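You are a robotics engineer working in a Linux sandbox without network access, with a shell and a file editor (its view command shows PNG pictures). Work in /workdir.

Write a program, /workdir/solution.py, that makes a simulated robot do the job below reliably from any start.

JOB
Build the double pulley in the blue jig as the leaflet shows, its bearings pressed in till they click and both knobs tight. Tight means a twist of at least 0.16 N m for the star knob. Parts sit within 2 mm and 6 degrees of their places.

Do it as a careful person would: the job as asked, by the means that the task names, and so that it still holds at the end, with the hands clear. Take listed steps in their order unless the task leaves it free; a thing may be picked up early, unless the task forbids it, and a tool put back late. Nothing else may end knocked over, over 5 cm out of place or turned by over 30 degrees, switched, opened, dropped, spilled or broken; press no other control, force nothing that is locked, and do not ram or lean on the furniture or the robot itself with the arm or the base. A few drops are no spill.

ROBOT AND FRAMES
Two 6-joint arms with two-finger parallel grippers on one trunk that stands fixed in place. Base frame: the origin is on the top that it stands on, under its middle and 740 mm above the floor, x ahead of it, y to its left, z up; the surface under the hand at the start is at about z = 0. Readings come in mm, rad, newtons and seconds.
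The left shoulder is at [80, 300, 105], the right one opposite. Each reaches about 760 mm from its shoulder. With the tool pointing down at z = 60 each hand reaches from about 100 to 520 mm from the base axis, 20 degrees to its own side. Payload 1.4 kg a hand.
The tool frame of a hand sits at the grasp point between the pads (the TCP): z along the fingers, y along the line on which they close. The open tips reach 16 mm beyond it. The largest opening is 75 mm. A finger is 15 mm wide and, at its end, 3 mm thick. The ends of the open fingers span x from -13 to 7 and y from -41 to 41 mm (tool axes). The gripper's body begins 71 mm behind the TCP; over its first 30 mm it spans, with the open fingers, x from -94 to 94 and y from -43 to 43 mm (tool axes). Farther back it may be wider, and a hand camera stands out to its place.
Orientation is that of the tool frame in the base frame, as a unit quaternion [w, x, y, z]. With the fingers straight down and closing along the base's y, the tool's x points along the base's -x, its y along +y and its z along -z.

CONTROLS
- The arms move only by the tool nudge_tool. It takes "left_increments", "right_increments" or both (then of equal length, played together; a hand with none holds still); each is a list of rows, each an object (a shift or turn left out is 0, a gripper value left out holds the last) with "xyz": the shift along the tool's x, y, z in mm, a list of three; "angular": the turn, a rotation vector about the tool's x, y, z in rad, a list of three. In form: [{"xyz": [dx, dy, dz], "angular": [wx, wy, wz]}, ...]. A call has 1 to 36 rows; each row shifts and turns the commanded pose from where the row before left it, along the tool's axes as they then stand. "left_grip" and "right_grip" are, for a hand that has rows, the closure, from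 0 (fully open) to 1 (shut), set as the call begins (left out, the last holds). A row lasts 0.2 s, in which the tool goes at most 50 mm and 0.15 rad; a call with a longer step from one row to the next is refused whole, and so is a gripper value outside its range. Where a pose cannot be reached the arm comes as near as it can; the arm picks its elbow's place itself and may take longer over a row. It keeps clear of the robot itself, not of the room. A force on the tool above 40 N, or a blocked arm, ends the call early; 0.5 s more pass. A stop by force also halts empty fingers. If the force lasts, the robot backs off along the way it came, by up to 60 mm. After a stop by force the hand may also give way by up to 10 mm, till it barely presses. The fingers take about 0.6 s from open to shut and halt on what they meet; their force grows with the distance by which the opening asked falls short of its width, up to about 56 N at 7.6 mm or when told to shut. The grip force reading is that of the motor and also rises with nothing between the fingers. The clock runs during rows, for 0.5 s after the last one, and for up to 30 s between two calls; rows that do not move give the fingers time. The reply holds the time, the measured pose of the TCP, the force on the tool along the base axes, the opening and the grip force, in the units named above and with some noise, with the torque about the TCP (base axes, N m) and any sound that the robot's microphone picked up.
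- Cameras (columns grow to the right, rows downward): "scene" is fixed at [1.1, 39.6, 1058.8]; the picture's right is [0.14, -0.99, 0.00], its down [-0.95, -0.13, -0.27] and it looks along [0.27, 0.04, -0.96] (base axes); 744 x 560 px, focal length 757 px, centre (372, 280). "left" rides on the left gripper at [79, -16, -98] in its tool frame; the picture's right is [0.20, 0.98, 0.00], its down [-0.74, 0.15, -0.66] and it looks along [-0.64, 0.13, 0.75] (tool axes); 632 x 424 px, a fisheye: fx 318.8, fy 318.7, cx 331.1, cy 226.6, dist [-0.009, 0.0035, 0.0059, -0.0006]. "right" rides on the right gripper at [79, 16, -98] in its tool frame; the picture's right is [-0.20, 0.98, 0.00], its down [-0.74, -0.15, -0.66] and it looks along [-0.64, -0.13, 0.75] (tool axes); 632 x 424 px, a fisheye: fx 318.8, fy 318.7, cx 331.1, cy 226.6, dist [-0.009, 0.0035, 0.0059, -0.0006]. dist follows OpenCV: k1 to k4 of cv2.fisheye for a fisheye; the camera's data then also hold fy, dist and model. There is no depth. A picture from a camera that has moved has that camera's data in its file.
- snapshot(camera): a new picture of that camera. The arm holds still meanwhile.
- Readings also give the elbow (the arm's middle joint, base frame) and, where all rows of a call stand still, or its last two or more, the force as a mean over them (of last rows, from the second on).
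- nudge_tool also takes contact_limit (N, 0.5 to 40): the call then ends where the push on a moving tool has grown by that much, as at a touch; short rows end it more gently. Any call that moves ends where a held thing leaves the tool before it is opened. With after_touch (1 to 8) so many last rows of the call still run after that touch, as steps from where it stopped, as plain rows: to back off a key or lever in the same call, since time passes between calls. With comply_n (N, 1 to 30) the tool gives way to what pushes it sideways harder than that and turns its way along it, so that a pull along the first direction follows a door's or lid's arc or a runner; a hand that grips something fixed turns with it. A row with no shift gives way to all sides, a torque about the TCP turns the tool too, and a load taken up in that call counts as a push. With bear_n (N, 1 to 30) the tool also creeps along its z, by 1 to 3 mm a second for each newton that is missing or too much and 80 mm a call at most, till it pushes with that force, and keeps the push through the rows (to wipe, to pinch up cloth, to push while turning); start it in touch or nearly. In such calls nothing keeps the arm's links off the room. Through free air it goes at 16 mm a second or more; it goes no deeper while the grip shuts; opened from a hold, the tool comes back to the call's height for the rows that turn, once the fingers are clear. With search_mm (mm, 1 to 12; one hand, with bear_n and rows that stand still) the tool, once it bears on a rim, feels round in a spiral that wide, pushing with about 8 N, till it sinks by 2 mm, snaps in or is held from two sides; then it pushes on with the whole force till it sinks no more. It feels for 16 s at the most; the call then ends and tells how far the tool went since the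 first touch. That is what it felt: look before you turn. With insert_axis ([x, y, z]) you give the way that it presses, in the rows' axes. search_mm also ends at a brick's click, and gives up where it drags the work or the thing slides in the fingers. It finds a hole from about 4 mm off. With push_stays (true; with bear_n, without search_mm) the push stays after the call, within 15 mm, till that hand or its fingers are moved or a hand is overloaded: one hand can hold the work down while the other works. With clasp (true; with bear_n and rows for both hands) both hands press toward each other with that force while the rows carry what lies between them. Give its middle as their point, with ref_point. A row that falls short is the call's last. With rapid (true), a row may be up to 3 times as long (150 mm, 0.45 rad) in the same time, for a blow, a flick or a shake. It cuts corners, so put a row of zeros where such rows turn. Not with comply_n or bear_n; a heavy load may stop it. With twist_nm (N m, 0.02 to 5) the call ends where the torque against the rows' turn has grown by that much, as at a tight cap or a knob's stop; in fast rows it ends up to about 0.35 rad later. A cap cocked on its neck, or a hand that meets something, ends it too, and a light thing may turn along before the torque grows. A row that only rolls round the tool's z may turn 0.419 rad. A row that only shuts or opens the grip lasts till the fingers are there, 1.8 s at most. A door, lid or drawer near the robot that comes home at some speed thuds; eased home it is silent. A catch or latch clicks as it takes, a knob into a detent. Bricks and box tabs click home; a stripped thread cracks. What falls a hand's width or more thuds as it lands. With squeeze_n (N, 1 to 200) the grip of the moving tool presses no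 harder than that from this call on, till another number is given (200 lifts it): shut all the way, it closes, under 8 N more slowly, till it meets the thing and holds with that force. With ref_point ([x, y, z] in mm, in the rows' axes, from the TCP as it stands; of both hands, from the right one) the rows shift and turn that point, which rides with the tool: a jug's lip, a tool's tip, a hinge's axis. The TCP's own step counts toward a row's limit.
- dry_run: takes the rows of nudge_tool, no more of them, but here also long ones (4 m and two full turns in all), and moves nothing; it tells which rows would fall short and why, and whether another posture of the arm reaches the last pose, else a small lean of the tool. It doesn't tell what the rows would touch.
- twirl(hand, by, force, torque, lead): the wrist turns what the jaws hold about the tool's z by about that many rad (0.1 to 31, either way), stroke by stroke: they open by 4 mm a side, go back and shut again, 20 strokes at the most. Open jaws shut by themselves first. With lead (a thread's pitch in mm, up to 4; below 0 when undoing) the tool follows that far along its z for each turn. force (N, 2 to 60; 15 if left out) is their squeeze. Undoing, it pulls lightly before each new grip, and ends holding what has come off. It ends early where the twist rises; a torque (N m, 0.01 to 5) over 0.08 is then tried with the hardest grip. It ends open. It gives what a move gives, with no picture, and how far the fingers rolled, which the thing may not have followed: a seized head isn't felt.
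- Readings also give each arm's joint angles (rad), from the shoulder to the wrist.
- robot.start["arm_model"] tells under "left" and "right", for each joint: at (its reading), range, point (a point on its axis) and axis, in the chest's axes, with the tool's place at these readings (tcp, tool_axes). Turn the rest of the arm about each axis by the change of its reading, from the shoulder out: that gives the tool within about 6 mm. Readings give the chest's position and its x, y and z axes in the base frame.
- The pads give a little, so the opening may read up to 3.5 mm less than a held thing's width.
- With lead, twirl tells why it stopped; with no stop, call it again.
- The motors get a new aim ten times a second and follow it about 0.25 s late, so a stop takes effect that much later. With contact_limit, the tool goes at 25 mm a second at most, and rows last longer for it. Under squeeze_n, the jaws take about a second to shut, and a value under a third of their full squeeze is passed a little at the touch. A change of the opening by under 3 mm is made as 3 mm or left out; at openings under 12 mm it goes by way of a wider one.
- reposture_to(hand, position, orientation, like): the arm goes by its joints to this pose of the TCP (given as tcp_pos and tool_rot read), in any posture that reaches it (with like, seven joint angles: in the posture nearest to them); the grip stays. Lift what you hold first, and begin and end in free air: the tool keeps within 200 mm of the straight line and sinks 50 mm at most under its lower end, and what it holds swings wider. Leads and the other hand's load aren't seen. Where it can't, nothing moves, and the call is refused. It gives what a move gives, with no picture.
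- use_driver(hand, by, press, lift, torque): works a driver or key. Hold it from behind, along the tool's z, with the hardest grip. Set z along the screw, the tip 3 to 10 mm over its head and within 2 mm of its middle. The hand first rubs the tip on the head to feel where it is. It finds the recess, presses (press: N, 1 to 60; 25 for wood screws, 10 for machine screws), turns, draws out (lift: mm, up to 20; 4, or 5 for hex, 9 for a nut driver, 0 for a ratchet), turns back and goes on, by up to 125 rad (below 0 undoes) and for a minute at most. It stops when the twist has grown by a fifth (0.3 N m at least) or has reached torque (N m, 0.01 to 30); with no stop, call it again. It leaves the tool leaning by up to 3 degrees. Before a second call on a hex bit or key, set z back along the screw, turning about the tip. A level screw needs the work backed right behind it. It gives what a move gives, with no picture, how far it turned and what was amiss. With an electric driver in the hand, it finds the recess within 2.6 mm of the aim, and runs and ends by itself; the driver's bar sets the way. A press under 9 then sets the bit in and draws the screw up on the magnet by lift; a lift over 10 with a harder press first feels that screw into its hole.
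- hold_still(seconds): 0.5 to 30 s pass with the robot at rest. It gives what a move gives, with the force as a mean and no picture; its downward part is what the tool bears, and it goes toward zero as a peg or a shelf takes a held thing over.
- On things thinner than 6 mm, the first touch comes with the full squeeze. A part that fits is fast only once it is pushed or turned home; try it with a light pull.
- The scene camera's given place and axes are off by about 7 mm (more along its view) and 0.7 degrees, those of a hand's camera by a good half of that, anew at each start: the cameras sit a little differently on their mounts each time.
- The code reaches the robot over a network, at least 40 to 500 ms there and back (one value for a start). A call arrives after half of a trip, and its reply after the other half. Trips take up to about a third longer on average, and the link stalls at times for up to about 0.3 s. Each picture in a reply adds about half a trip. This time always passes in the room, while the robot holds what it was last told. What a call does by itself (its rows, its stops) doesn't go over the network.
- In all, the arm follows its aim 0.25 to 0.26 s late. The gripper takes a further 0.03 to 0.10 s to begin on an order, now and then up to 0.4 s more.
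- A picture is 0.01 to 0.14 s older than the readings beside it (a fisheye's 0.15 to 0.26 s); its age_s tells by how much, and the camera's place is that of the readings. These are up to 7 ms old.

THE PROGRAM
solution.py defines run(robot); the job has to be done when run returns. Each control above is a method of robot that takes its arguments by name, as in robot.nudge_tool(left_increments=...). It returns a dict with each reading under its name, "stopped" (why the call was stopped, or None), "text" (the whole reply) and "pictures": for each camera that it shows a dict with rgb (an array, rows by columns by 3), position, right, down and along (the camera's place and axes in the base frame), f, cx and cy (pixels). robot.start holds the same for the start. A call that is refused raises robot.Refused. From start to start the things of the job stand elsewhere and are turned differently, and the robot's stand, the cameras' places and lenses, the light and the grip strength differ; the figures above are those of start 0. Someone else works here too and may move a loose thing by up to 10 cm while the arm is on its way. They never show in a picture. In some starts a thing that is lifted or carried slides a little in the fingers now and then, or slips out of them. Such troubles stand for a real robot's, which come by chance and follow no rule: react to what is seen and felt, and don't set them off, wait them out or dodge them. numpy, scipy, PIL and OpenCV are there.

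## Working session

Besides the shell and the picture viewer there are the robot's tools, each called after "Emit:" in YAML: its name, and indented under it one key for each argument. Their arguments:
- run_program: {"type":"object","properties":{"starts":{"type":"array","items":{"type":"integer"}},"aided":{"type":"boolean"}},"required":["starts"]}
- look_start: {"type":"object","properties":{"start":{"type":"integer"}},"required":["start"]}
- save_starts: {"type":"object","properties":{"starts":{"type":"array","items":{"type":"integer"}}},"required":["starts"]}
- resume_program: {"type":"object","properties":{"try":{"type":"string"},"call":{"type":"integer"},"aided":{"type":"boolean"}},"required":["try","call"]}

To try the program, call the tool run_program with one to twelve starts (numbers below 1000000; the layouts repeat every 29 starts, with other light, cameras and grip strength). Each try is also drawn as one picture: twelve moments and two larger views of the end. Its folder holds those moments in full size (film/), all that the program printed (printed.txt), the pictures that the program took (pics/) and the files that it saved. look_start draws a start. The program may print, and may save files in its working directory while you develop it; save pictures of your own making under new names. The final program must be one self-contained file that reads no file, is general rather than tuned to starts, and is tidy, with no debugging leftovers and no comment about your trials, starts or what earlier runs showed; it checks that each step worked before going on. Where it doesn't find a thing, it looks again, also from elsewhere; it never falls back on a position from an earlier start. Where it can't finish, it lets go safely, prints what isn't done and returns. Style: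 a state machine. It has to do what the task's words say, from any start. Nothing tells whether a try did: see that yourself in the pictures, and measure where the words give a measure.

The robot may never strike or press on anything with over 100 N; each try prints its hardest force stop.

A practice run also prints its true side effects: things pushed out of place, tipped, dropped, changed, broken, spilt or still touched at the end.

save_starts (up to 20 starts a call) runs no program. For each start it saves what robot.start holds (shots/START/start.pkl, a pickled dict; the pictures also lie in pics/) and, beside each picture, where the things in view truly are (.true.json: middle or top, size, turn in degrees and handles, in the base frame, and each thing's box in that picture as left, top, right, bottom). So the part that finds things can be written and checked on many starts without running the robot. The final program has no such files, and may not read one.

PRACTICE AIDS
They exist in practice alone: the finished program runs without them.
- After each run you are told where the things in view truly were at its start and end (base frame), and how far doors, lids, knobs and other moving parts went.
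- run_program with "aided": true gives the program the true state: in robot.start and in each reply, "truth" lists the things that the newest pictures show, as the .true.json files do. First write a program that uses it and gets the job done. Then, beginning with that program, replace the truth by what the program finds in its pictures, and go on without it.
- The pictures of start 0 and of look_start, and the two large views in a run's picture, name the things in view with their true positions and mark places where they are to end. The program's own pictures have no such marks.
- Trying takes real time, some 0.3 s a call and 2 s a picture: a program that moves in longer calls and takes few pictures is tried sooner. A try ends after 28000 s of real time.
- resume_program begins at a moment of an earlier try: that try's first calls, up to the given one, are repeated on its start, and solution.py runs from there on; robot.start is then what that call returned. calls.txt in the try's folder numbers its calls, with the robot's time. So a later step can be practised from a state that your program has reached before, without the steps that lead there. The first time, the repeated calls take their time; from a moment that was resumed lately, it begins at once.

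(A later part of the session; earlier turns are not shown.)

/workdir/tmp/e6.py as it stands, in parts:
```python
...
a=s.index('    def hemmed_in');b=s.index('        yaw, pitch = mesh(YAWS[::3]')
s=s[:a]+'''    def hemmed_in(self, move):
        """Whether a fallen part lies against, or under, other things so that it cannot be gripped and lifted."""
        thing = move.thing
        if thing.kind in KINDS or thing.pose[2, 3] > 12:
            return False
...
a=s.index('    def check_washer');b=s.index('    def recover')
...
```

Emit:
run_program:
  starts: [379,380,381,382,383,384,385,386,387,388,389,390]

```text
start 379: the program ran to its end; ended at 806 s after 617 calls; force stops 0; side effects: none; picture: runs/065_start379/film.png
truly, at the start (base frame, mm): side plate middle [550.0, 380.0, 18.0], turned -123.0 degrees; side plate middle [626.0, 331.0, 18.0], turned -123.0 degrees; axle bolt middle [654.0, 243.0, 26.0], turned 13.0 degrees; flanged bush middle [702.0, 450.0, 5.0], turned -138.0 degrees; pulley wheel middle [241.0, 178.0, 8.0], turned 21.0 degrees; spacer middle [503.0, 134.0, 4.0], turned 52.0 degrees; washer middle [126.0, -91.0, 17.0], turned -133.0 degrees; axle bolt middle [399.0, 459.0, 26.0], turned -154.0 degrees; flanged bush middle [414.0, 298.0, 5.0], turned -27.0 degrees; pulley wheel middle [250.0, -16.0, 8.0], turned -107.0 degrees; spacer middle [69.0, -36.0, 4.0], turned 35.0 degrees; washer middle [164.0, -127.0, 17.0], turned -133.0 degrees; ball bearing middle [354.0, -20.0, 5.0], turned 173.0 degrees; star knob middle [534.0, 203.0, 11.0], turned -22.0 degrees; ball bearing middle [50.0, 100.0, 5.0], turned -180.0 degrees; star knob middle [481.0, 87.0, 11.0], turned 27.0 degrees
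truly, at the end (base frame, mm): side plate middle [391.0, 140.0, 18.0], turned -136.0 degrees; side plate middle [390.0, 139.0, 48.0], turned -135.0 degrees; pulley wheel middle [419.0, 167.0, 30.0], turned 26.0 degrees; washer middle [363.0, 111.0, 51.0], turned -132.0 degrees; pulley wheel middle [363.0, 111.0, 30.0], turned -83.0 degrees; washer middle [419.0, 167.0, 51.0], turned -128.0 degrees; star knob middle [362.0, 111.0, 64.0], turned -179.0 degrees; ball bearing middle [363.0, 111.0, 34.0], turned -162.0 degrees; star knob middle [419.0, 167.0, 64.0], turned -93.0 degrees; enamel mug middle [186.0, -405.0, 40.0], turned 5.0 degrees; insulating tape middle [313.0, -419.0, 10.0], turned -135.0 degrees; hex key middle [292.0, -271.0, 3.0], turned -160.0 degrees; tape measure middle [377.0, -313.0, 33.0], turned -115.0 degrees; washer pegs middle [145.0, -109.0, 10.0], turned -133.0 degrees; plate rest middle [588.0, 355.0, 8.0], turned -123.0 degrees
Done.

start 380: the program ran to its end; ended at 950 s after 704 calls; force stops 0; side effects: none; picture: runs/065_start380/film.png
truly, at the start (base frame, mm): side plate middle [240.0, 281.0, 18.0], turned -78.0 degrees; side plate middle [328.0, 299.0, 18.0], turned -78.0 degrees; axle bolt middle [436.0, 256.0, 26.0], turned 149.0 degrees; flanged bush middle [281.0, 62.0, 5.0], turned -56.0 degrees; pulley wheel middle [232.0, -375.0, 8.0], turned 103.0 degrees; spacer middle [222.0, -26.0, 4.0], turned 94.0 degrees; washer middle [419.0, -466.0, 17.0], turned -72.0 degrees; axle bolt middle [464.0, -136.0, 26.0], turned 115.0 degrees; flanged bush middle [450.0, 189.0, 5.0], turned -170.0 degrees; pulley wheel middle [438.0, 65.0, 8.0], turned 175.0 degrees; spacer middle [123.0, -203.0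, 4.0], turned 45.0 degrees; washer middle [469.0, -450.0, 17.0], turned -72.0 degrees; ball bearing middle [219.0, 32.0, 5.0], turned -65.0 degrees; star knob middle [104.0, 71.0, 11.0], turned 24.0 degrees; ball bearing middle [300.0, -374.0, 5.0], turned 4.0 degrees; star knob middle [274.0, -258.0, 11.0], turned 92.0 degrees
truly, at the end (base frame, mm): side plate middle [328.0, -75.0, 18.0], turned -90.0 degrees; side plate middle [328.0, -75.0, 48.0], turned -90.0 degrees; axle bolt middle [328.0, -35.0, 36.0], turned -157.0 degrees; pulley wheel middle [328.0, -115.0, 30.0], turned 42.0 degrees; washer middle [328.0, -35.0, 51.0], turned -75.0 degrees; axle bolt middle [328.0, -115.0, 36.0], turned 83.0 degrees; pulley wheel middle [328.0, -35.0, 30.0], turned 160.0 degrees; washer middle [328.0, -115.0, 51.0], turned -74.0 degrees; star knob middle [329.0, -114.0, 63.0], turned 40.0 degrees; star knob middle [328.0, -34.0, 64.0], turned 112.0 degrees; plate rest middle [284.0, 290.0, 8.0], turned -78.0 degrees; washer pegs middle [444.0, -458.0, 10.0], turned -72.0 degrees; hex key middle [548.0, -435.0, 3.0], turned -115.0 degrees; pencil middle [538.0, 445.0, 4.0], turned -75.0 degrees; tape measure middle [638.0, -405.0, 33.0], turned -70.0 degrees; notebook middle [608.0, 275.0, 7.0], turned -84.0 degrees
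Done.

start 381: the program ran to its end; ended at 823 s after 627 calls; force stops 0; side effects: none; picture: runs/065_start381/film.png
truly, at the start (base frame, mm): side plate middle [317.0, 315.0, 18.0], turned -94.0 degrees; side plate middle [407.0, 309.0, 18.0], turned -94.0 degrees; axle bolt middle [221.0, 312.0, 26.0], turned 4.0 degrees; flanged bush middle [208.0, 367.0, 5.0], turned -142.0 degrees; pulley wheel middle [241.0, -207.0, 8.0], turned -112.0 degrees; spacer middle [316.0, -192.0, 4.0], turned -79.0 degrees; washer middle [351.0, -307.0, 17.0], turned -109.0 degrees; axle bolt middle [260.0, -91.0, 26.0], turned -37.0 degrees; flanged bush middle [270.0, -25.0, 5.0], turned -167.0 degrees; pulley wheel middle [385.0, -196.0, 8.0], turned 169.0 degrees; spacer middle [445.0, -73.0, 4.0], turned -11.0 degrees; washer middle [400.0, -324.0, 17.0], turned -109.0 degrees; ball bearing middle [182.0, -48.0, 5.0], turned 21.0 degrees; star knob middle [411.0, 145.0, 11.0], turned 0.0 degrees; ball bearing middle [421.0, -453.0, 5.0], turned 89.0 degrees; star knob middle [406.0, 57.0, 11.0], turned 163.0 degrees
truly, at the end (base frame, mm): side plate middle [328.0, 25.0, 18.0], turned -90.0 degrees; side plate middle [328.0, 24.0, 48.0], turned -90.0 degrees; pulley wheel middle [328.0, 65.0, 30.0], turned -57.0 degrees; washer middle [328.0, -15.0, 51.0], turned -109.0 degrees; pulley wheel middle [328.0, -15.0, 30.0], turned 153.0 degrees; washer middle [328.0, 65.0, 51.0], turned -159.0 degrees; star knob middle [328.0, 64.0, 64.0], turned -109.0 degrees; star knob middle [328.0, -14.0, 64.0], turned 94.0 degrees; plate rest middle [362.0, 312.0, 8.0], turned -94.0 degrees; washer pegs middle [375.0, -316.0, 10.0], turned -109.0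 degrees; hex key middle [548.0, -335.0, 3.0], turned -115.0 degrees; enamel mug middle [568.0, -505.0, 40.0], turned 50.0 degrees; pencil middle [538.0, 545.0, 4.0], turned -75.0 degrees; notebook middle [608.0, 375.0, 7.0], turned -84.0 degrees; tape measure middle [638.0, -305.0, 33.0], turned -70.0 degrees; insulating tape middle [668.0, -425.0, 10.0], turned -90.0 degrees
Done.

start 382: the program ran to its end; ended at 1093 s after 717 calls; force stops 0; side effects: none; picture: runs/065_start382/film.png
truly, at the start (base frame, mm): side plate middle [295.0, 577.0, 18.0], turned -79.0 degrees; side plate middle [383.0, 594.0, 18.0], turned -79.0 degrees; axle bolt middle [115.0, 474.0, 26.0], turned -169.0 degrees; flanged bush middle [313.0, 466.0, 5.0], turned -30.0 degrees; pulley wheel middle [180.0, -82.0, 8.0], turned -87.0 degrees; spacer middle [298.0, -68.0, 4.0], turned 19.0 degrees; washer middle [303.0, -133.0, 17.0], turned -104.0 degrees; flanged bush middle [422.0, 419.0, 5.0], turned -22.0 degrees; pulley wheel middle [82.0, 112.0, 8.0], turned -37.0 degrees; spacer middle [412.0, -112.0, 4.0], turned -135.0 degrees; washer middle [353.0, -146.0, 17.0], turned -104.0 degrees; ball bearing middle [317.0, -6.0, 5.0], turned 140.0 degrees; star knob middle [264.0, 288.0, 11.0], turned 9.0 degrees; ball bearing middle [297.0, 86.0, 5.0], turned -95.0 degrees; star knob middle [228.0, 212.0, 11.0], turned 170.0 degrees; enamel mug middle [568.0, -305.0, 40.0], turned 50.0 degrees
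truly, at the end (base frame, mm): side plate middle [328.0, 225.0, 18.0], turned -90.0 degrees; side plate middle [328.0, 225.0, 48.0], turned -90.0 degrees; washer middle [328.0, 265.0, 51.0], turned -49.0 degrees; pulley wheel middle [328.0, 185.0, 30.0], turned -32.0 degrees; washer middle [328.0, 185.0, 51.0], turned -106.0 degrees; star knob middle [329.0, 185.0, 64.0], turned -23.0 degrees; star knob middle [328.0, 264.0, 64.0], turned -110.0 degrees; washer pegs middle [329.0, -139.0, 10.0], turned -104.0 degrees; plate rest middle [339.0, 585.0, 8.0], turned -79.0 degrees; pulley leaflet middle [601.0, 223.0, 133.0], turned -87.0 degrees; enamel mug middle [568.0, -305.0, 40.0], turned 50.0 degrees; hex key middle [548.0, -135.0, 3.0], turned -115.0 degrees; notebook middle [608.0, 575.0, 7.0], turned -84.0 degrees
Setback: out of the right arm's reach
Done.

start 383: the program ran to its end; ended at 920 s after 644 calls; force stops 0; side effects: none; picture: runs/065_start383/film.png
truly, at the start (base frame, mm): side plate middle [347.0, 312.0, 18.0], turned -88.0 degrees; side plate middle [437.0, 315.0, 18.0], turned -88.0 degrees; axle bolt middle [432.0, -40.0, 26.0], turned 48.0 degrees; flanged bush middle [413.0, 166.0, 5.0], turned -156.0 degrees; pulley wheel middle [421.0, 30.0, 8.0], turned 61.0 degrees; spacer middle [518.0, -253.0, 4.0], turned -165.0 degrees; washer middle [322.0, -274.0, 17.0], turned -83.0 degrees; axle bolt middle [233.0, 55.0, 26.0], turned -48.0 degrees; flanged bush middle [202.0, 169.0, 5.0], turned -55.0 degrees; pulley wheel middle [218.0, -380.0, 8.0], turned 14.0 degrees; spacer middle [294.0, -165.0, 4.0], turned -18.0 degrees; washer middle [373.0, -267.0, 17.0], turned -83.0 degrees; ball bearing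 middle [397.0, -412.0, 5.0], turned 62.0 degrees; star knob middle [85.0, 102.0, 11.0], turned 144.0 degrees; ball bearing middle [310.0, -392.0, 5.0], turned 49.0 degrees; star knob middle [325.0, 174.0, 11.0], turned -154.0 degrees
truly, at the end (base frame, mm): side plate middle [328.0, 25.0, 18.0], turned -90.0 degrees; side plate middle [328.0, 25.0, 48.0], turned -90.0 degrees; axle bolt middle [328.0, -15.0, 36.0], turned 83.0 degrees; pulley wheel middle [328.0, 65.0, 30.0], turned 111.0 degrees; washer middle [328.0, -15.0, 51.0], turned -83.0 degrees; pulley wheel middle [328.0, -15.0, 30.0], turned -1.0 degrees; star knob middle [327.0, -15.0, 64.0], turned 160.0 degrees; ball bearing middle [328.0, -15.0, 33.0], turned 50.0 degrees; star knob middle [328.0, 66.0, 64.0], turned 66.0 degrees; washer pegs middle [347.0, -270.0, 10.0], turned -83.0 degrees; plate rest middle [392.0, 313.0, 8.0], turned -88.0 degrees; hex key middle [548.0, -335.0, 3.0], turned -115.0 degrees; pencil middle [538.0, 545.0, 4.0], turned -75.0 degrees; notebook middle [608.0, 375.0, 7.0], turned -84.0 degrees; enamel mug middle [568.0, -505.0, 40.0], turned 50.0 degrees; tape measure middle [638.0, -305.0, 33.0], turned -70.0 degrees
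Setback: the star knob does not show under the hand
Done.

start 384: the program ran to its end; ended at 1038 s after 711 calls; force stops 0; side effects: none; picture: runs/065_start384/film.png
truly, at the start (base frame, mm): side plate middle [221.0, 386.0, 18.0], turned -72.0 degrees; side plate middle [306.0, 414.0, 18.0], turned -72.0 degrees; axle bolt middle [372.0, -89.0, 26.0], turned 115.0 degrees; flanged bush middle [443.0, 134.0, 5.0], turned 16.0 degrees; pulley wheel middle [411.0, -166.0, 8.0], turned -83.0 degrees; spacer middle [320.0, -96.0, 4.0], turned 98.0 degrees; washer middle [297.0, -283.0, 17.0], turned -70.0 degrees; axle bolt middle [443.0, 355.0, 26.0], turned 105.0 degrees; flanged bush middle [192.0, 35.0, 5.0], turned 49.0 degrees; pulley wheel middle [204.0, 214.0, 8.0], turned -153.0 degrees; spacer middle [119.0, 26.0, 4.0], turned -2.0 degrees; washer middle [346.0, -265.0, 17.0], turned -70.0 degrees; ball bearing middle [213.0, -176.0, 5.0], turned -11.0 degrees; star knob middle [152.0, 116.0, 11.0], turned -7.0 degrees; ball bearing middle [571.0, -105.0, 5.0], turned -59.0 degrees; star knob middle [336.0, -29.0, 11.0], turned -115.0 degrees
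truly, at the end (base frame, mm): side plate middle [328.0, 124.0, 48.0], turned -90.0 degrees; side plate middle [328.0, 124.0, 18.0], turned -90.0 degrees; pulley wheel middle [328.0, 85.0, 30.0], turned -21.0 degrees; washer middle [328.0, 85.0, 51.0], turned -52.0 degrees; pulley wheel middle [328.0, 165.0, 30.0], turned -155.0 degrees; washer middle [328.0, 165.0, 51.0], turned -46.0 degrees; star knob middle [328.0, 164.0, 64.0], turned -106.0 degrees; star knob middle [328.0, 84.0, 64.0], turned -68.0 degrees; plate rest middle [263.0, 400.0, 8.0], turned -72.0 degrees; washer pegs middle [322.0, -274.0, 10.0], turned -70.0 degrees; enamel mug middle [568.0, -405.0, 40.0], turned 50.0 degrees; hex key middle [548.0, -235.0, 3.0], turned -115.0 degrees; pulley leaflet middle [582.0, 146.0, 133.0], turned -90.0 degrees; notebook middle [608.0, 475.0, 7.0], turned -84.0 degrees; tape measure middle [638.0, -205.0, 33.0], turned -70.0 degrees; insulating tape middle [668.0, -325.0, 10.0], turned -90.0 degrees
Setback: the ball bearing does not show under the hand
Setback: the side plate slipped out of the left hand
Done.

start 385: the program ran to its end; ended at 887 s after 657 calls; force stops 0; side effects: none; picture: runs/065_start385/film.png
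truly, at the start (base frame, mm): side plate middle [236.0, 299.0, 18.0], turned -88.0 degrees; side plate middle [326.0, 302.0, 18.0], turned -88.0 degrees; axle bolt middle [189.0, 198.0, 26.0], turned 76.0 degrees; flanged bush middle [173.0, -38.0, 5.0], turned -79.0 degrees; pulley wheel middle [40.0, -106.0, 8.0], turned 94.0 degrees; spacer middle [254.0, -382.0, 4.0], turned -14.0 degrees; washer middle [247.0, -320.0, 17.0], turned -89.0 degrees; axle bolt middle [323.0, 137.0, 26.0], turned -42.0 degrees; flanged bush middle [381.0, 400.0, 5.0], turned -7.0 degrees; pulley wheel middle [190.0, -115.0, 8.0], turned -58.0 degrees; spacer middle [439.0, 44.0, 4.0], turned -16.0 degrees; washer middle [299.0, -320.0, 17.0], turned -89.0 degrees; ball bearing middle [387.0, -215.0, 5.0], turned -76.0 degrees; star knob middle [370.0, 66.0, 11.0], turned -82.0 degrees; ball bearing middle [168.0, -293.0, 5.0], turned -28.0 degrees; star knob middle [375.0, -334.0, 11.0], turned 47.0 degrees
truly, at the end (base frame, mm): side plate middle [278.0, -25.0, 18.0], turned -90.0 degrees; side plate middle [278.0, -25.0, 48.0], turned -90.0 degrees; pulley wheel middle [278.0, -65.0, 30.0], turned 75.0 degrees; washer middle [278.0, -65.0, 51.0], turned -124.0 degrees; axle bolt middle [278.0, -65.0, 36.0], turned 147.0 degrees; pulley wheel middle [278.0, 15.0, 30.0], turned -34.0 degrees; washer middle [278.0, 15.0, 51.0], turned -89.0 degrees; star knob middle [277.0, 15.0, 64.0], turned 169.0 degrees; star knob middle [279.0, -64.0, 64.0], turned 57.0 degrees; washer pegs middle [273.0, -320.0, 10.0], turned -89.0 degrees; plate rest middle [281.0, 301.0, 8.0], turned -88.0 degrees; hex key middle [498.0, -385.0, 3.0], turned -115.0 degrees; pencil middle [488.0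, 495.0, 4.0], turned -75.0 degrees; notebook middle [558.0, 325.0, 7.0], turned -84.0 degrees; tape measure middle [588.0, -355.0, 33.0], turned -70.0 degrees; enamel mug middle [518.0, -555.0, 40.0], turned 50.0 degrees
Done.

start 386: the program ran to its end; ended at 920 s after 628 calls; force stops 0; side effects: none; picture: runs/065_start386/film.png
truly, at the start (base frame, mm): side plate middle [177.0, 199.0, 18.0], turned -68.0 degrees; side plate middle [260.0, 234.0, 18.0], turned -68.0 degrees; axle bolt middle [229.0, -165.0, 26.0], turned 117.0 degrees; flanged bush middle [374.0, 192.0, 5.0], turned -18.0 degrees; pulley wheel middle [233.0, -270.0, 8.0], turned -177.0 degrees; spacer middle [421.0, -138.0, 4.0], turned 118.0 degrees; washer middle [204.0, -470.0, 17.0], turned -67.0 degrees; axle bolt middle [416.0, 101.0, 26.0], turned 80.0 degrees; flanged bush middle [435.0, -83.0, 5.0], turned -141.0 degrees; pulley wheel middle [209.0, 19.0, 8.0], turned 171.0 degrees; spacer middle [297.0, -296.0, 4.0], turned -84.0 degrees; washer middle [252.0, -450.0, 17.0], turned -67.0 degrees; ball bearing middle [360.0, -227.0, 5.0], turned -52.0 degrees; star knob middle [405.0, 30.0, 11.0], turned -176.0 degrees; ball bearing middle [414.0, -329.0, 5.0], turned -168.0 degrees; star knob middle [431.0, -264.0, 11.0], turned -75.0 degrees
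truly, at the end (base frame, mm): side plate middle [328.0, -75.0, 48.0], turned -90.0 degrees; side plate middle [328.0, -75.0, 18.0], turned -90.0 degrees; axle bolt middle [328.0, -115.0, 36.0], turned 83.0 degrees; flanged bush middle [328.0, -36.0, 24.0], turned 30.0 degrees; pulley wheel middle [328.0, -115.0, 30.0], turned -178.0 degrees; spacer middle [328.0, -35.0, 42.0], turned 128.0 degrees; washer middle [328.0, -115.0, 51.0], turned -68.0 degrees; axle bolt middle [328.0, -35.0, 36.0], turned 84.0 degrees; flanged bush middle [328.0, -115.0, 24.0], turned -142.0 degrees; pulley wheel middle [328.0, -35.0, 30.0], turned -147.0 degrees; washer middle [328.0, -35.0, 51.0], turned -68.0 degrees; ball bearing middle [328.0, -35.0, 33.0], turned -53.0 degrees; star knob middle [329.0, -114.0, 64.0], turned 42.0 degrees; star knob middle [327.0, -36.0, 64.0], turned -133.0 degrees; washer pegs middle [228.0, -460.0, 10.0], turned -67.0 degrees; plate rest middle [218.0, 217.0, 8.0], turned -68.0 degrees
Done.

start 387: the program ran to its end; ended at 970 s after 676 calls; force stops 0; side effects: none; picture: runs/065_start387/film.png
truly, at the start (base frame, mm): side plate middle [294.0, 376.0, 18.0], turned -60.0 degrees; side plate middle [372.0, 421.0, 18.0], turned -60.0 degrees; axle bolt middle [461.0, 416.0, 26.0], turned -145.0 degrees; flanged bush middle [427.0, 108.0, 5.0], turned 161.0 degrees; pulley wheel middle [141.0, -179.0, 8.0], turned 4.0 degrees; spacer middle [464.0, -203.0, 4.0], turned -41.0 degrees; washer middle [194.0, -345.0, 17.0], turned -62.0 degrees; axle bolt middle [205.0, 81.0, 26.0], turned 100.0 degrees; flanged bush middle [251.0, 199.0, 5.0], turned -38.0 degrees; pulley wheel middle [374.0, 186.0, 8.0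], turned -72.0 degrees; spacer middle [170.0, -42.0, 4.0], turned 163.0 degrees; washer middle [240.0, -321.0, 17.0], turned -62.0 degrees; ball bearing middle [367.0, -286.0, 5.0], turned 139.0 degrees; star knob middle [422.0, 11.0, 11.0], turned -55.0 degrees; ball bearing middle [161.0, -97.0, 5.0], turned -149.0 degrees; star knob middle [445.0, -87.0, 11.0], turned -160.0 degrees
truly, at the end (base frame, mm): side plate middle [328.0, 25.0, 48.0], turned -90.0 degrees; side plate middle [328.0, 25.0, 18.0], turned -90.0 degrees; axle bolt middle [328.0, -15.0, 36.0], turned 143.0 degrees; pulley wheel middle [328.0, -15.0, 30.0], turned -59.0 degrees; washer middle [328.0, 65.0, 50.0], turned -41.0 degrees; pulley wheel middle [328.0, 65.0, 30.0], turned -69.0 degrees; washer middle [328.0, -15.0, 51.0], turned -150.0 degrees; star knob middle [327.0, 64.0, 64.0], turned -150.0 degrees; star knob middle [328.0, -16.0, 64.0], turned -61.0 degrees; washer pegs middle [217.0, -333.0, 10.0], turned -62.0 degrees; plate rest middle [333.0, 398.0, 8.0], turned -60.0 degrees; hex key middle [548.0, -335.0, 3.0], turned -115.0 degrees; pencil middle [538.0, 545.0, 4.0], turned -75.0 degrees; notebook middle [608.0, 375.0, 7.0], turned -84.0 degrees; enamel mug middle [568.0, -505.0, 40.0], turned 50.0 degrees; tape measure middle [638.0, -305.0, 33.0], turned -70.0 degrees
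Done.

start 388: the program ran to its end; ended at 880 s after 645 calls; force stops 0; side effects: none; picture: runs/065_start388/film.png
truly, at the start (base frame, mm): side plate middle [271.0, 452.0, 18.0], turned -60.0 degrees; side plate middle [349.0, 496.0, 18.0], turned -60.0 degrees; axle bolt middle [276.0, 328.0, 26.0], turned 35.0 degrees; flanged bush middle [179.0, 98.0, 5.0], turned -157.0 degrees; pulley wheel middle [217.0, -4.0, 8.0], turned -50.0 degrees; spacer middle [242.0, 86.0, 4.0], turned -14.0 degrees; washer middle [297.0, -270.0, 17.0], turned -108.0 degrees; axle bolt middle [228.0, 237.0, 26.0], turned 174.0 degrees; flanged bush middle [420.0, 201.0, 5.0], turned 26.0 degrees; pulley wheel middle [433.0, -209.0, 8.0], turned 100.0 degrees; spacer middle [138.0, -289.0, 4.0], turned -142.0 degrees; washer middle [347.0, -286.0, 17.0], turned -108.0 degrees; ball bearing middle [307.0, -92.0, 5.0], turned -43.0 degrees; star knob middle [394.0, 125.0, 11.0], turned -154.0 degrees; ball bearing middle [213.0, 151.0, 5.0], turned -180.0 degrees; star knob middle [101.0, -14.0, 11.0], turned 135.0 degrees
truly, at the end (base frame, mm): side plate middle [328.0, 124.0, 18.0], turned -90.0 degrees; side plate middle [328.0, 125.0, 48.0], turned -90.0 degrees; pulley wheel middle [328.0, 165.0, 30.0], turned -28.0 degrees; washer middle [328.0, 165.0, 51.0], turned -52.0 degrees; axle bolt middle [328.0, 165.0, 36.0], turned 144.0 degrees; pulley wheel middle [328.0, 85.0, 30.0], turned 159.0 degrees; washer middle [328.0, 85.0, 51.0], turned -95.0 degrees; star knob middle [327.0, 86.0, 64.0], turned 143.0 degrees; star knob middle [329.0, 166.0, 64.0], turned 49.0 degrees; washer pegs middle [322.0, -278.0, 10.0], turned -108.0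 degrees; plate rest middle [310.0, 474.0, 8.0], turned -60.0 degrees; enamel mug middle [568.0, -405.0, 40.0], turned 50.0 degrees; hex key middle [548.0, -235.0, 3.0], turned -115.0 degrees; notebook middle [608.0, 475.0, 7.0], turned -84.0 degrees; pulley leaflet middle [578.0, 101.0, 133.0], turned -86.0 degrees; tape measure middle [638.0, -205.0, 33.0], turned -70.0 degrees
Done.

start 389: the program ran to its end; ended at 829 s after 618 calls; force stops 0; side effects: none; picture: runs/065_start389/film.png
truly, at the start (base frame, mm): side plate middle [232.0, 416.0, 18.0], turned -65.0 degrees; side plate middle [313.0, 454.0, 18.0], turned -65.0 degrees; axle bolt middle [462.0, 134.0, 26.0], turned 12.0 degrees; flanged bush middle [283.0, 266.0, 5.0], turned -24.0 degrees; pulley wheel middle [422.0, -18.0, 8.0], turned 102.0 degrees; spacer middle [226.0, -267.0, 4.0], turned -107.0 degrees; washer middle [370.0, -304.0, 17.0], turned -123.0 degrees; axle bolt middle [443.0, 80.0, 26.0], turned -51.0 degrees; flanged bush middle [277.0, 216.0, 5.0], turned 100.0 degrees; pulley wheel middle [156.0, 171.0, 8.0], turned 33.0 degrees; spacer middle [387.0, 160.0, 4.0], turned -65.0 degrees; washer middle [414.0, -332.0, 17.0], turned -123.0 degrees; ball bearing middle [227.0, -84.0, 5.0], turned -130.0 degrees; star knob middle [315.0, -128.0, 11.0], turned -11.0 degrees; ball bearing middle [222.0, 13.0, 5.0], turned -109.0 degrees; star knob middle [414.0, -171.0, 11.0], turned 136.0 degrees
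truly, at the end (base frame, mm): side plate middle [328.0, 75.0, 18.0], turned -90.0 degrees; side plate middle [327.0, 75.0, 48.0], turned -90.0 degrees; axle bolt middle [328.0, 35.0, 36.0], turned -34.0 degrees; pulley wheel middle [328.0, 35.0, 30.0], turned 123.0 degrees; washer middle [328.0, 35.0, 51.0], turned -127.0 degrees; pulley wheel middle [328.0, 115.0, 30.0], turned 78.0 degrees; washer middle [328.0, 115.0, 51.0], turned 170.0 degrees; star knob middle [327.0, 115.0, 64.0], turned -152.0 degrees; star knob middle [327.0, 36.0, 64.0], turned 134.0 degrees; plate rest middle [272.0, 435.0, 8.0], turned -65.0 degrees; washer pegs middle [392.0, -319.0, 10.0], turned -124.0 degrees; hex key middle [548.0, -285.0, 3.0], turned -115.0 degrees; enamel mug middle [568.0, -455.0, 40.0], turned 50.0 degrees; notebook middle [608.0, 425.0, 7.0], turned -84.0 degrees; tape measure middle [638.0, -255.0, 33.0], turned -70.0 degrees; pencil middle [538.0, 595.0, 4.0], turned -75.0 degrees
Done.

start 390: the program ran to its end; ended at 856 s after 645 calls; force stops 0; side effects: none; picture: runs/065_start390/film.png
truly, at the start (base frame, mm): side plate middle [300.0, 393.0, 18.0], turned -75.0 degrees; side plate middle [387.0, 417.0, 18.0], turned -75.0 degrees; axle bolt middle [144.0, -86.0, 26.0], turned -7.0 degrees; flanged bush middle [329.0, 216.0, 5.0], turned -95.0 degrees; pulley wheel middle [250.0, -241.0, 8.0], turned -128.0 degrees; spacer middle [381.0, -214.0, 4.0], turned -87.0 degrees; washer middle [195.0, -368.0, 17.0], turned -86.0 degrees; axle bolt middle [425.0, -10.0, 26.0], turned 164.0 degrees; flanged bush middle [269.0, -55.0, 5.0], turned 33.0 degrees; pulley wheel middle [195.0, -1.0, 8.0], turned 157.0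 degrees; spacer middle [321.0, -187.0, 4.0], turned -122.0 degrees; washer middle [247.0, -364.0, 17.0], turned -86.0 degrees; ball bearing middle [416.0, -360.0, 5.0], turned -175.0 degrees; star knob middle [130.0, 146.0, 11.0], turned -138.0 degrees; ball bearing middle [431.0, -98.0, 5.0], turned 51.0 degrees; star knob middle [261.0, -117.0, 11.0], turned 48.0 degrees
truly, at the end (base frame, mm): side plate middle [328.0, 25.0, 18.0], turned -90.0 degrees; side plate middle [328.0, 25.0, 48.0], turned -90.0 degrees; pulley wheel middle [328.0, -15.0, 30.0], turned -177.0 degrees; washer middle [328.0, 65.0, 51.0], turned -96.0 degrees; axle bolt middle [328.0, -15.0, 36.0], turned 144.0 degrees; pulley wheel middle [328.0, 65.0, 30.0], turned 179.0 degrees; washer middle [328.0, -15.0, 51.0], turned -108.0 degrees; star knob middle [327.0, 65.0, 64.0], turned 179.0 degrees; star knob middle [329.0, -15.0, 64.0], turned 12.0 degrees; washer pegs middle [221.0, -366.0, 10.0], turned -86.0 degrees; plate rest middle [343.0, 405.0, 8.0], turned -75.0 degrees; hex key middle [548.0, -335.0, 3.0], turned -115.0 degrees; enamel mug middle [568.0, -505.0, 40.0], turned 50.0 degrees; pencil middle [538.0, 545.0, 4.0], turned -75.0 degrees; notebook middle [608.0, 375.0, 7.0], turned -84.0 degrees; tape measure middle [638.0, -305.0, 33.0], turned -70.0 degrees
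Done.
```

```bash
cd /workdir && ls runs/065_start383 runs/065_start383/film | head -40; python3 - <<'E'
import glob,cv2,numpy as np,os
ims=[]
for s in range(379,391):
    P=sorted(p for p in glob.glob(f'runs/065_start{s}/pics/*.png') if 'scene' not in p)
    im=cv2.imread(P[-1]);im=cv2.resize(im,(474,318));cv2.putText(im,str(s)+' '+os.path.basename(P[-1]),(5,20),0,0.6,(0,255,255),2);ims.append(im)
cv2.imwrite('tmp/a.png',np.vstack([np.hstack(ims[i:i+3]) for i in (0,3,6,9)]))
E
cmp solution.py tmp/final_065.py && echo same
```

```text
runs/065_start383:
calls.txt
film
film.png
pics
printed.txt
solution.py

runs/065_start383/film:
00_0s.png
01_41s.png
02_86s.png
03_124s.png
04_173s.png
05_239s.png
06_297s.png
07_411s.png
08_566s.png
09_702s.png
10_824s.png
11_920s.png
same
```

View /workdir/tmp/a.png

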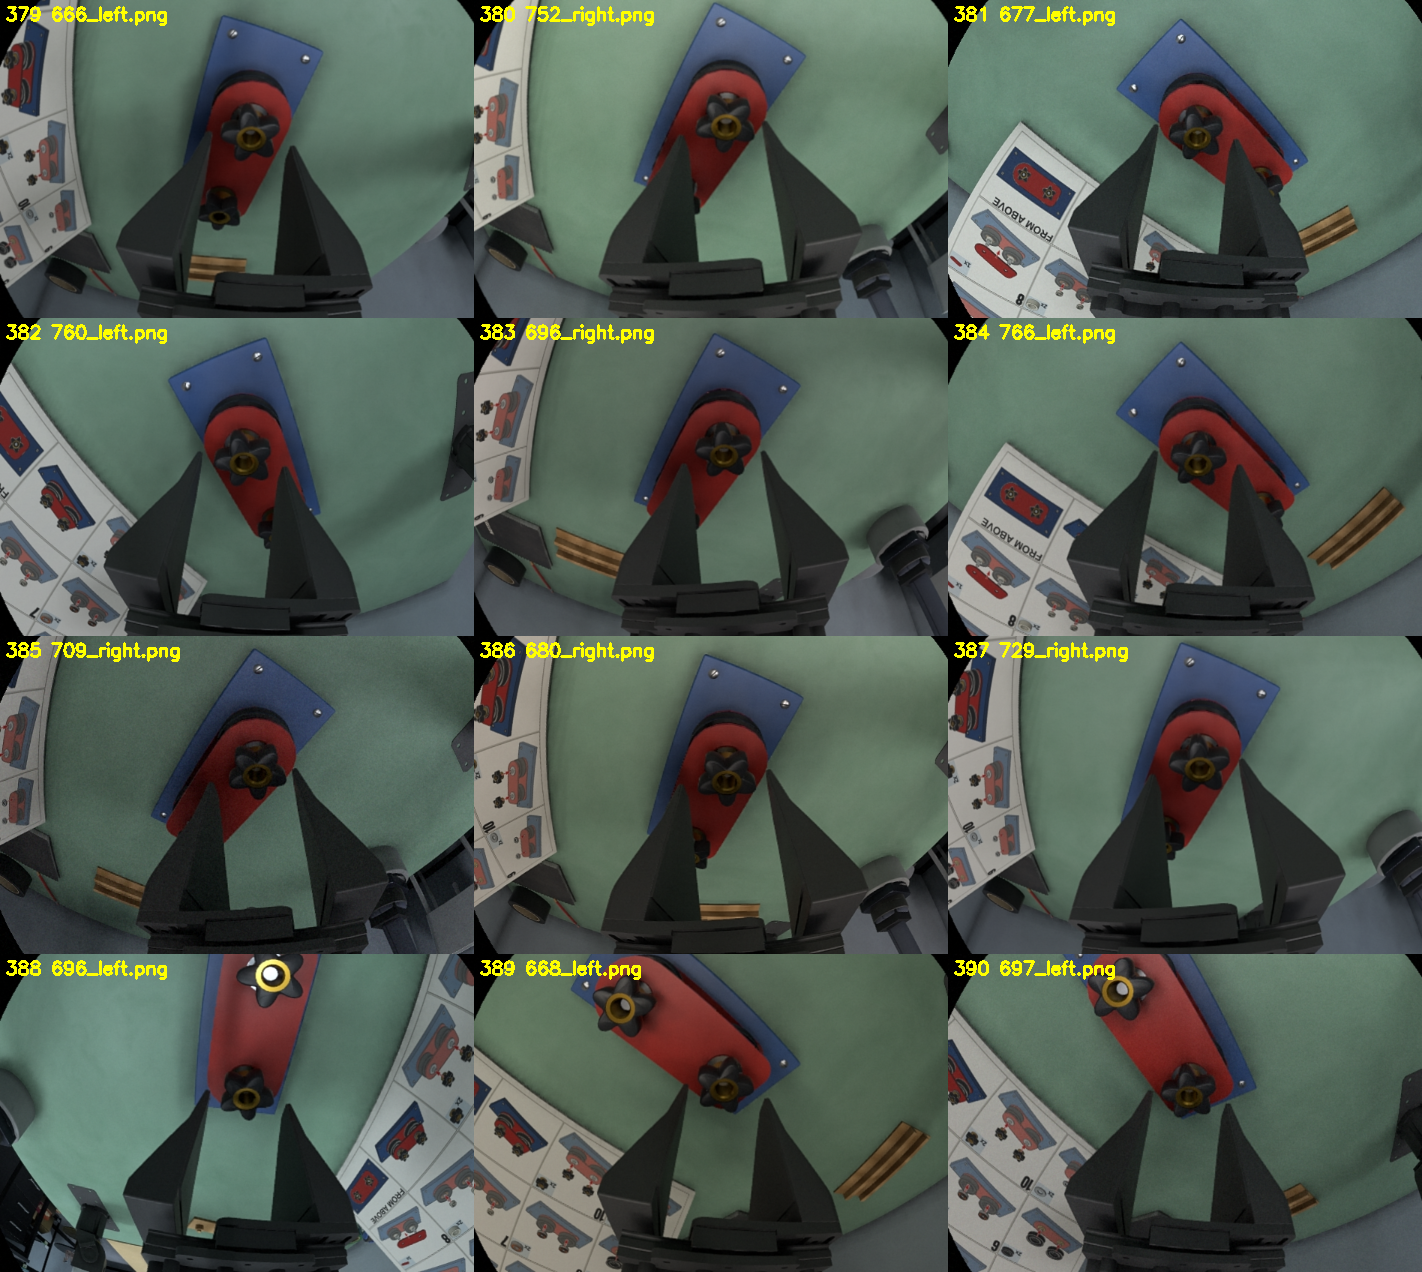

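View /workdir/runs/065_start383/film.png

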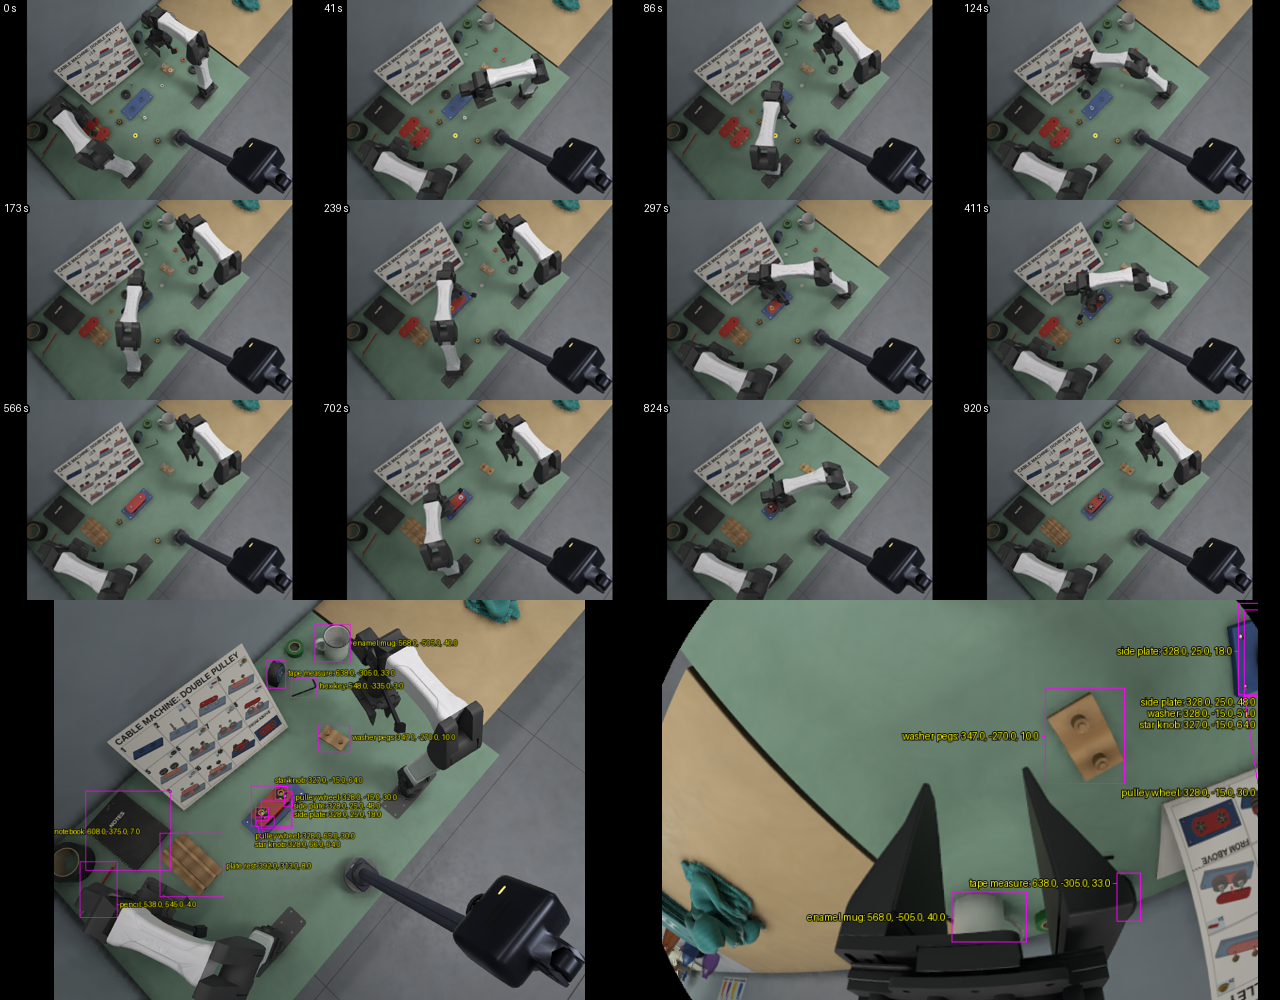

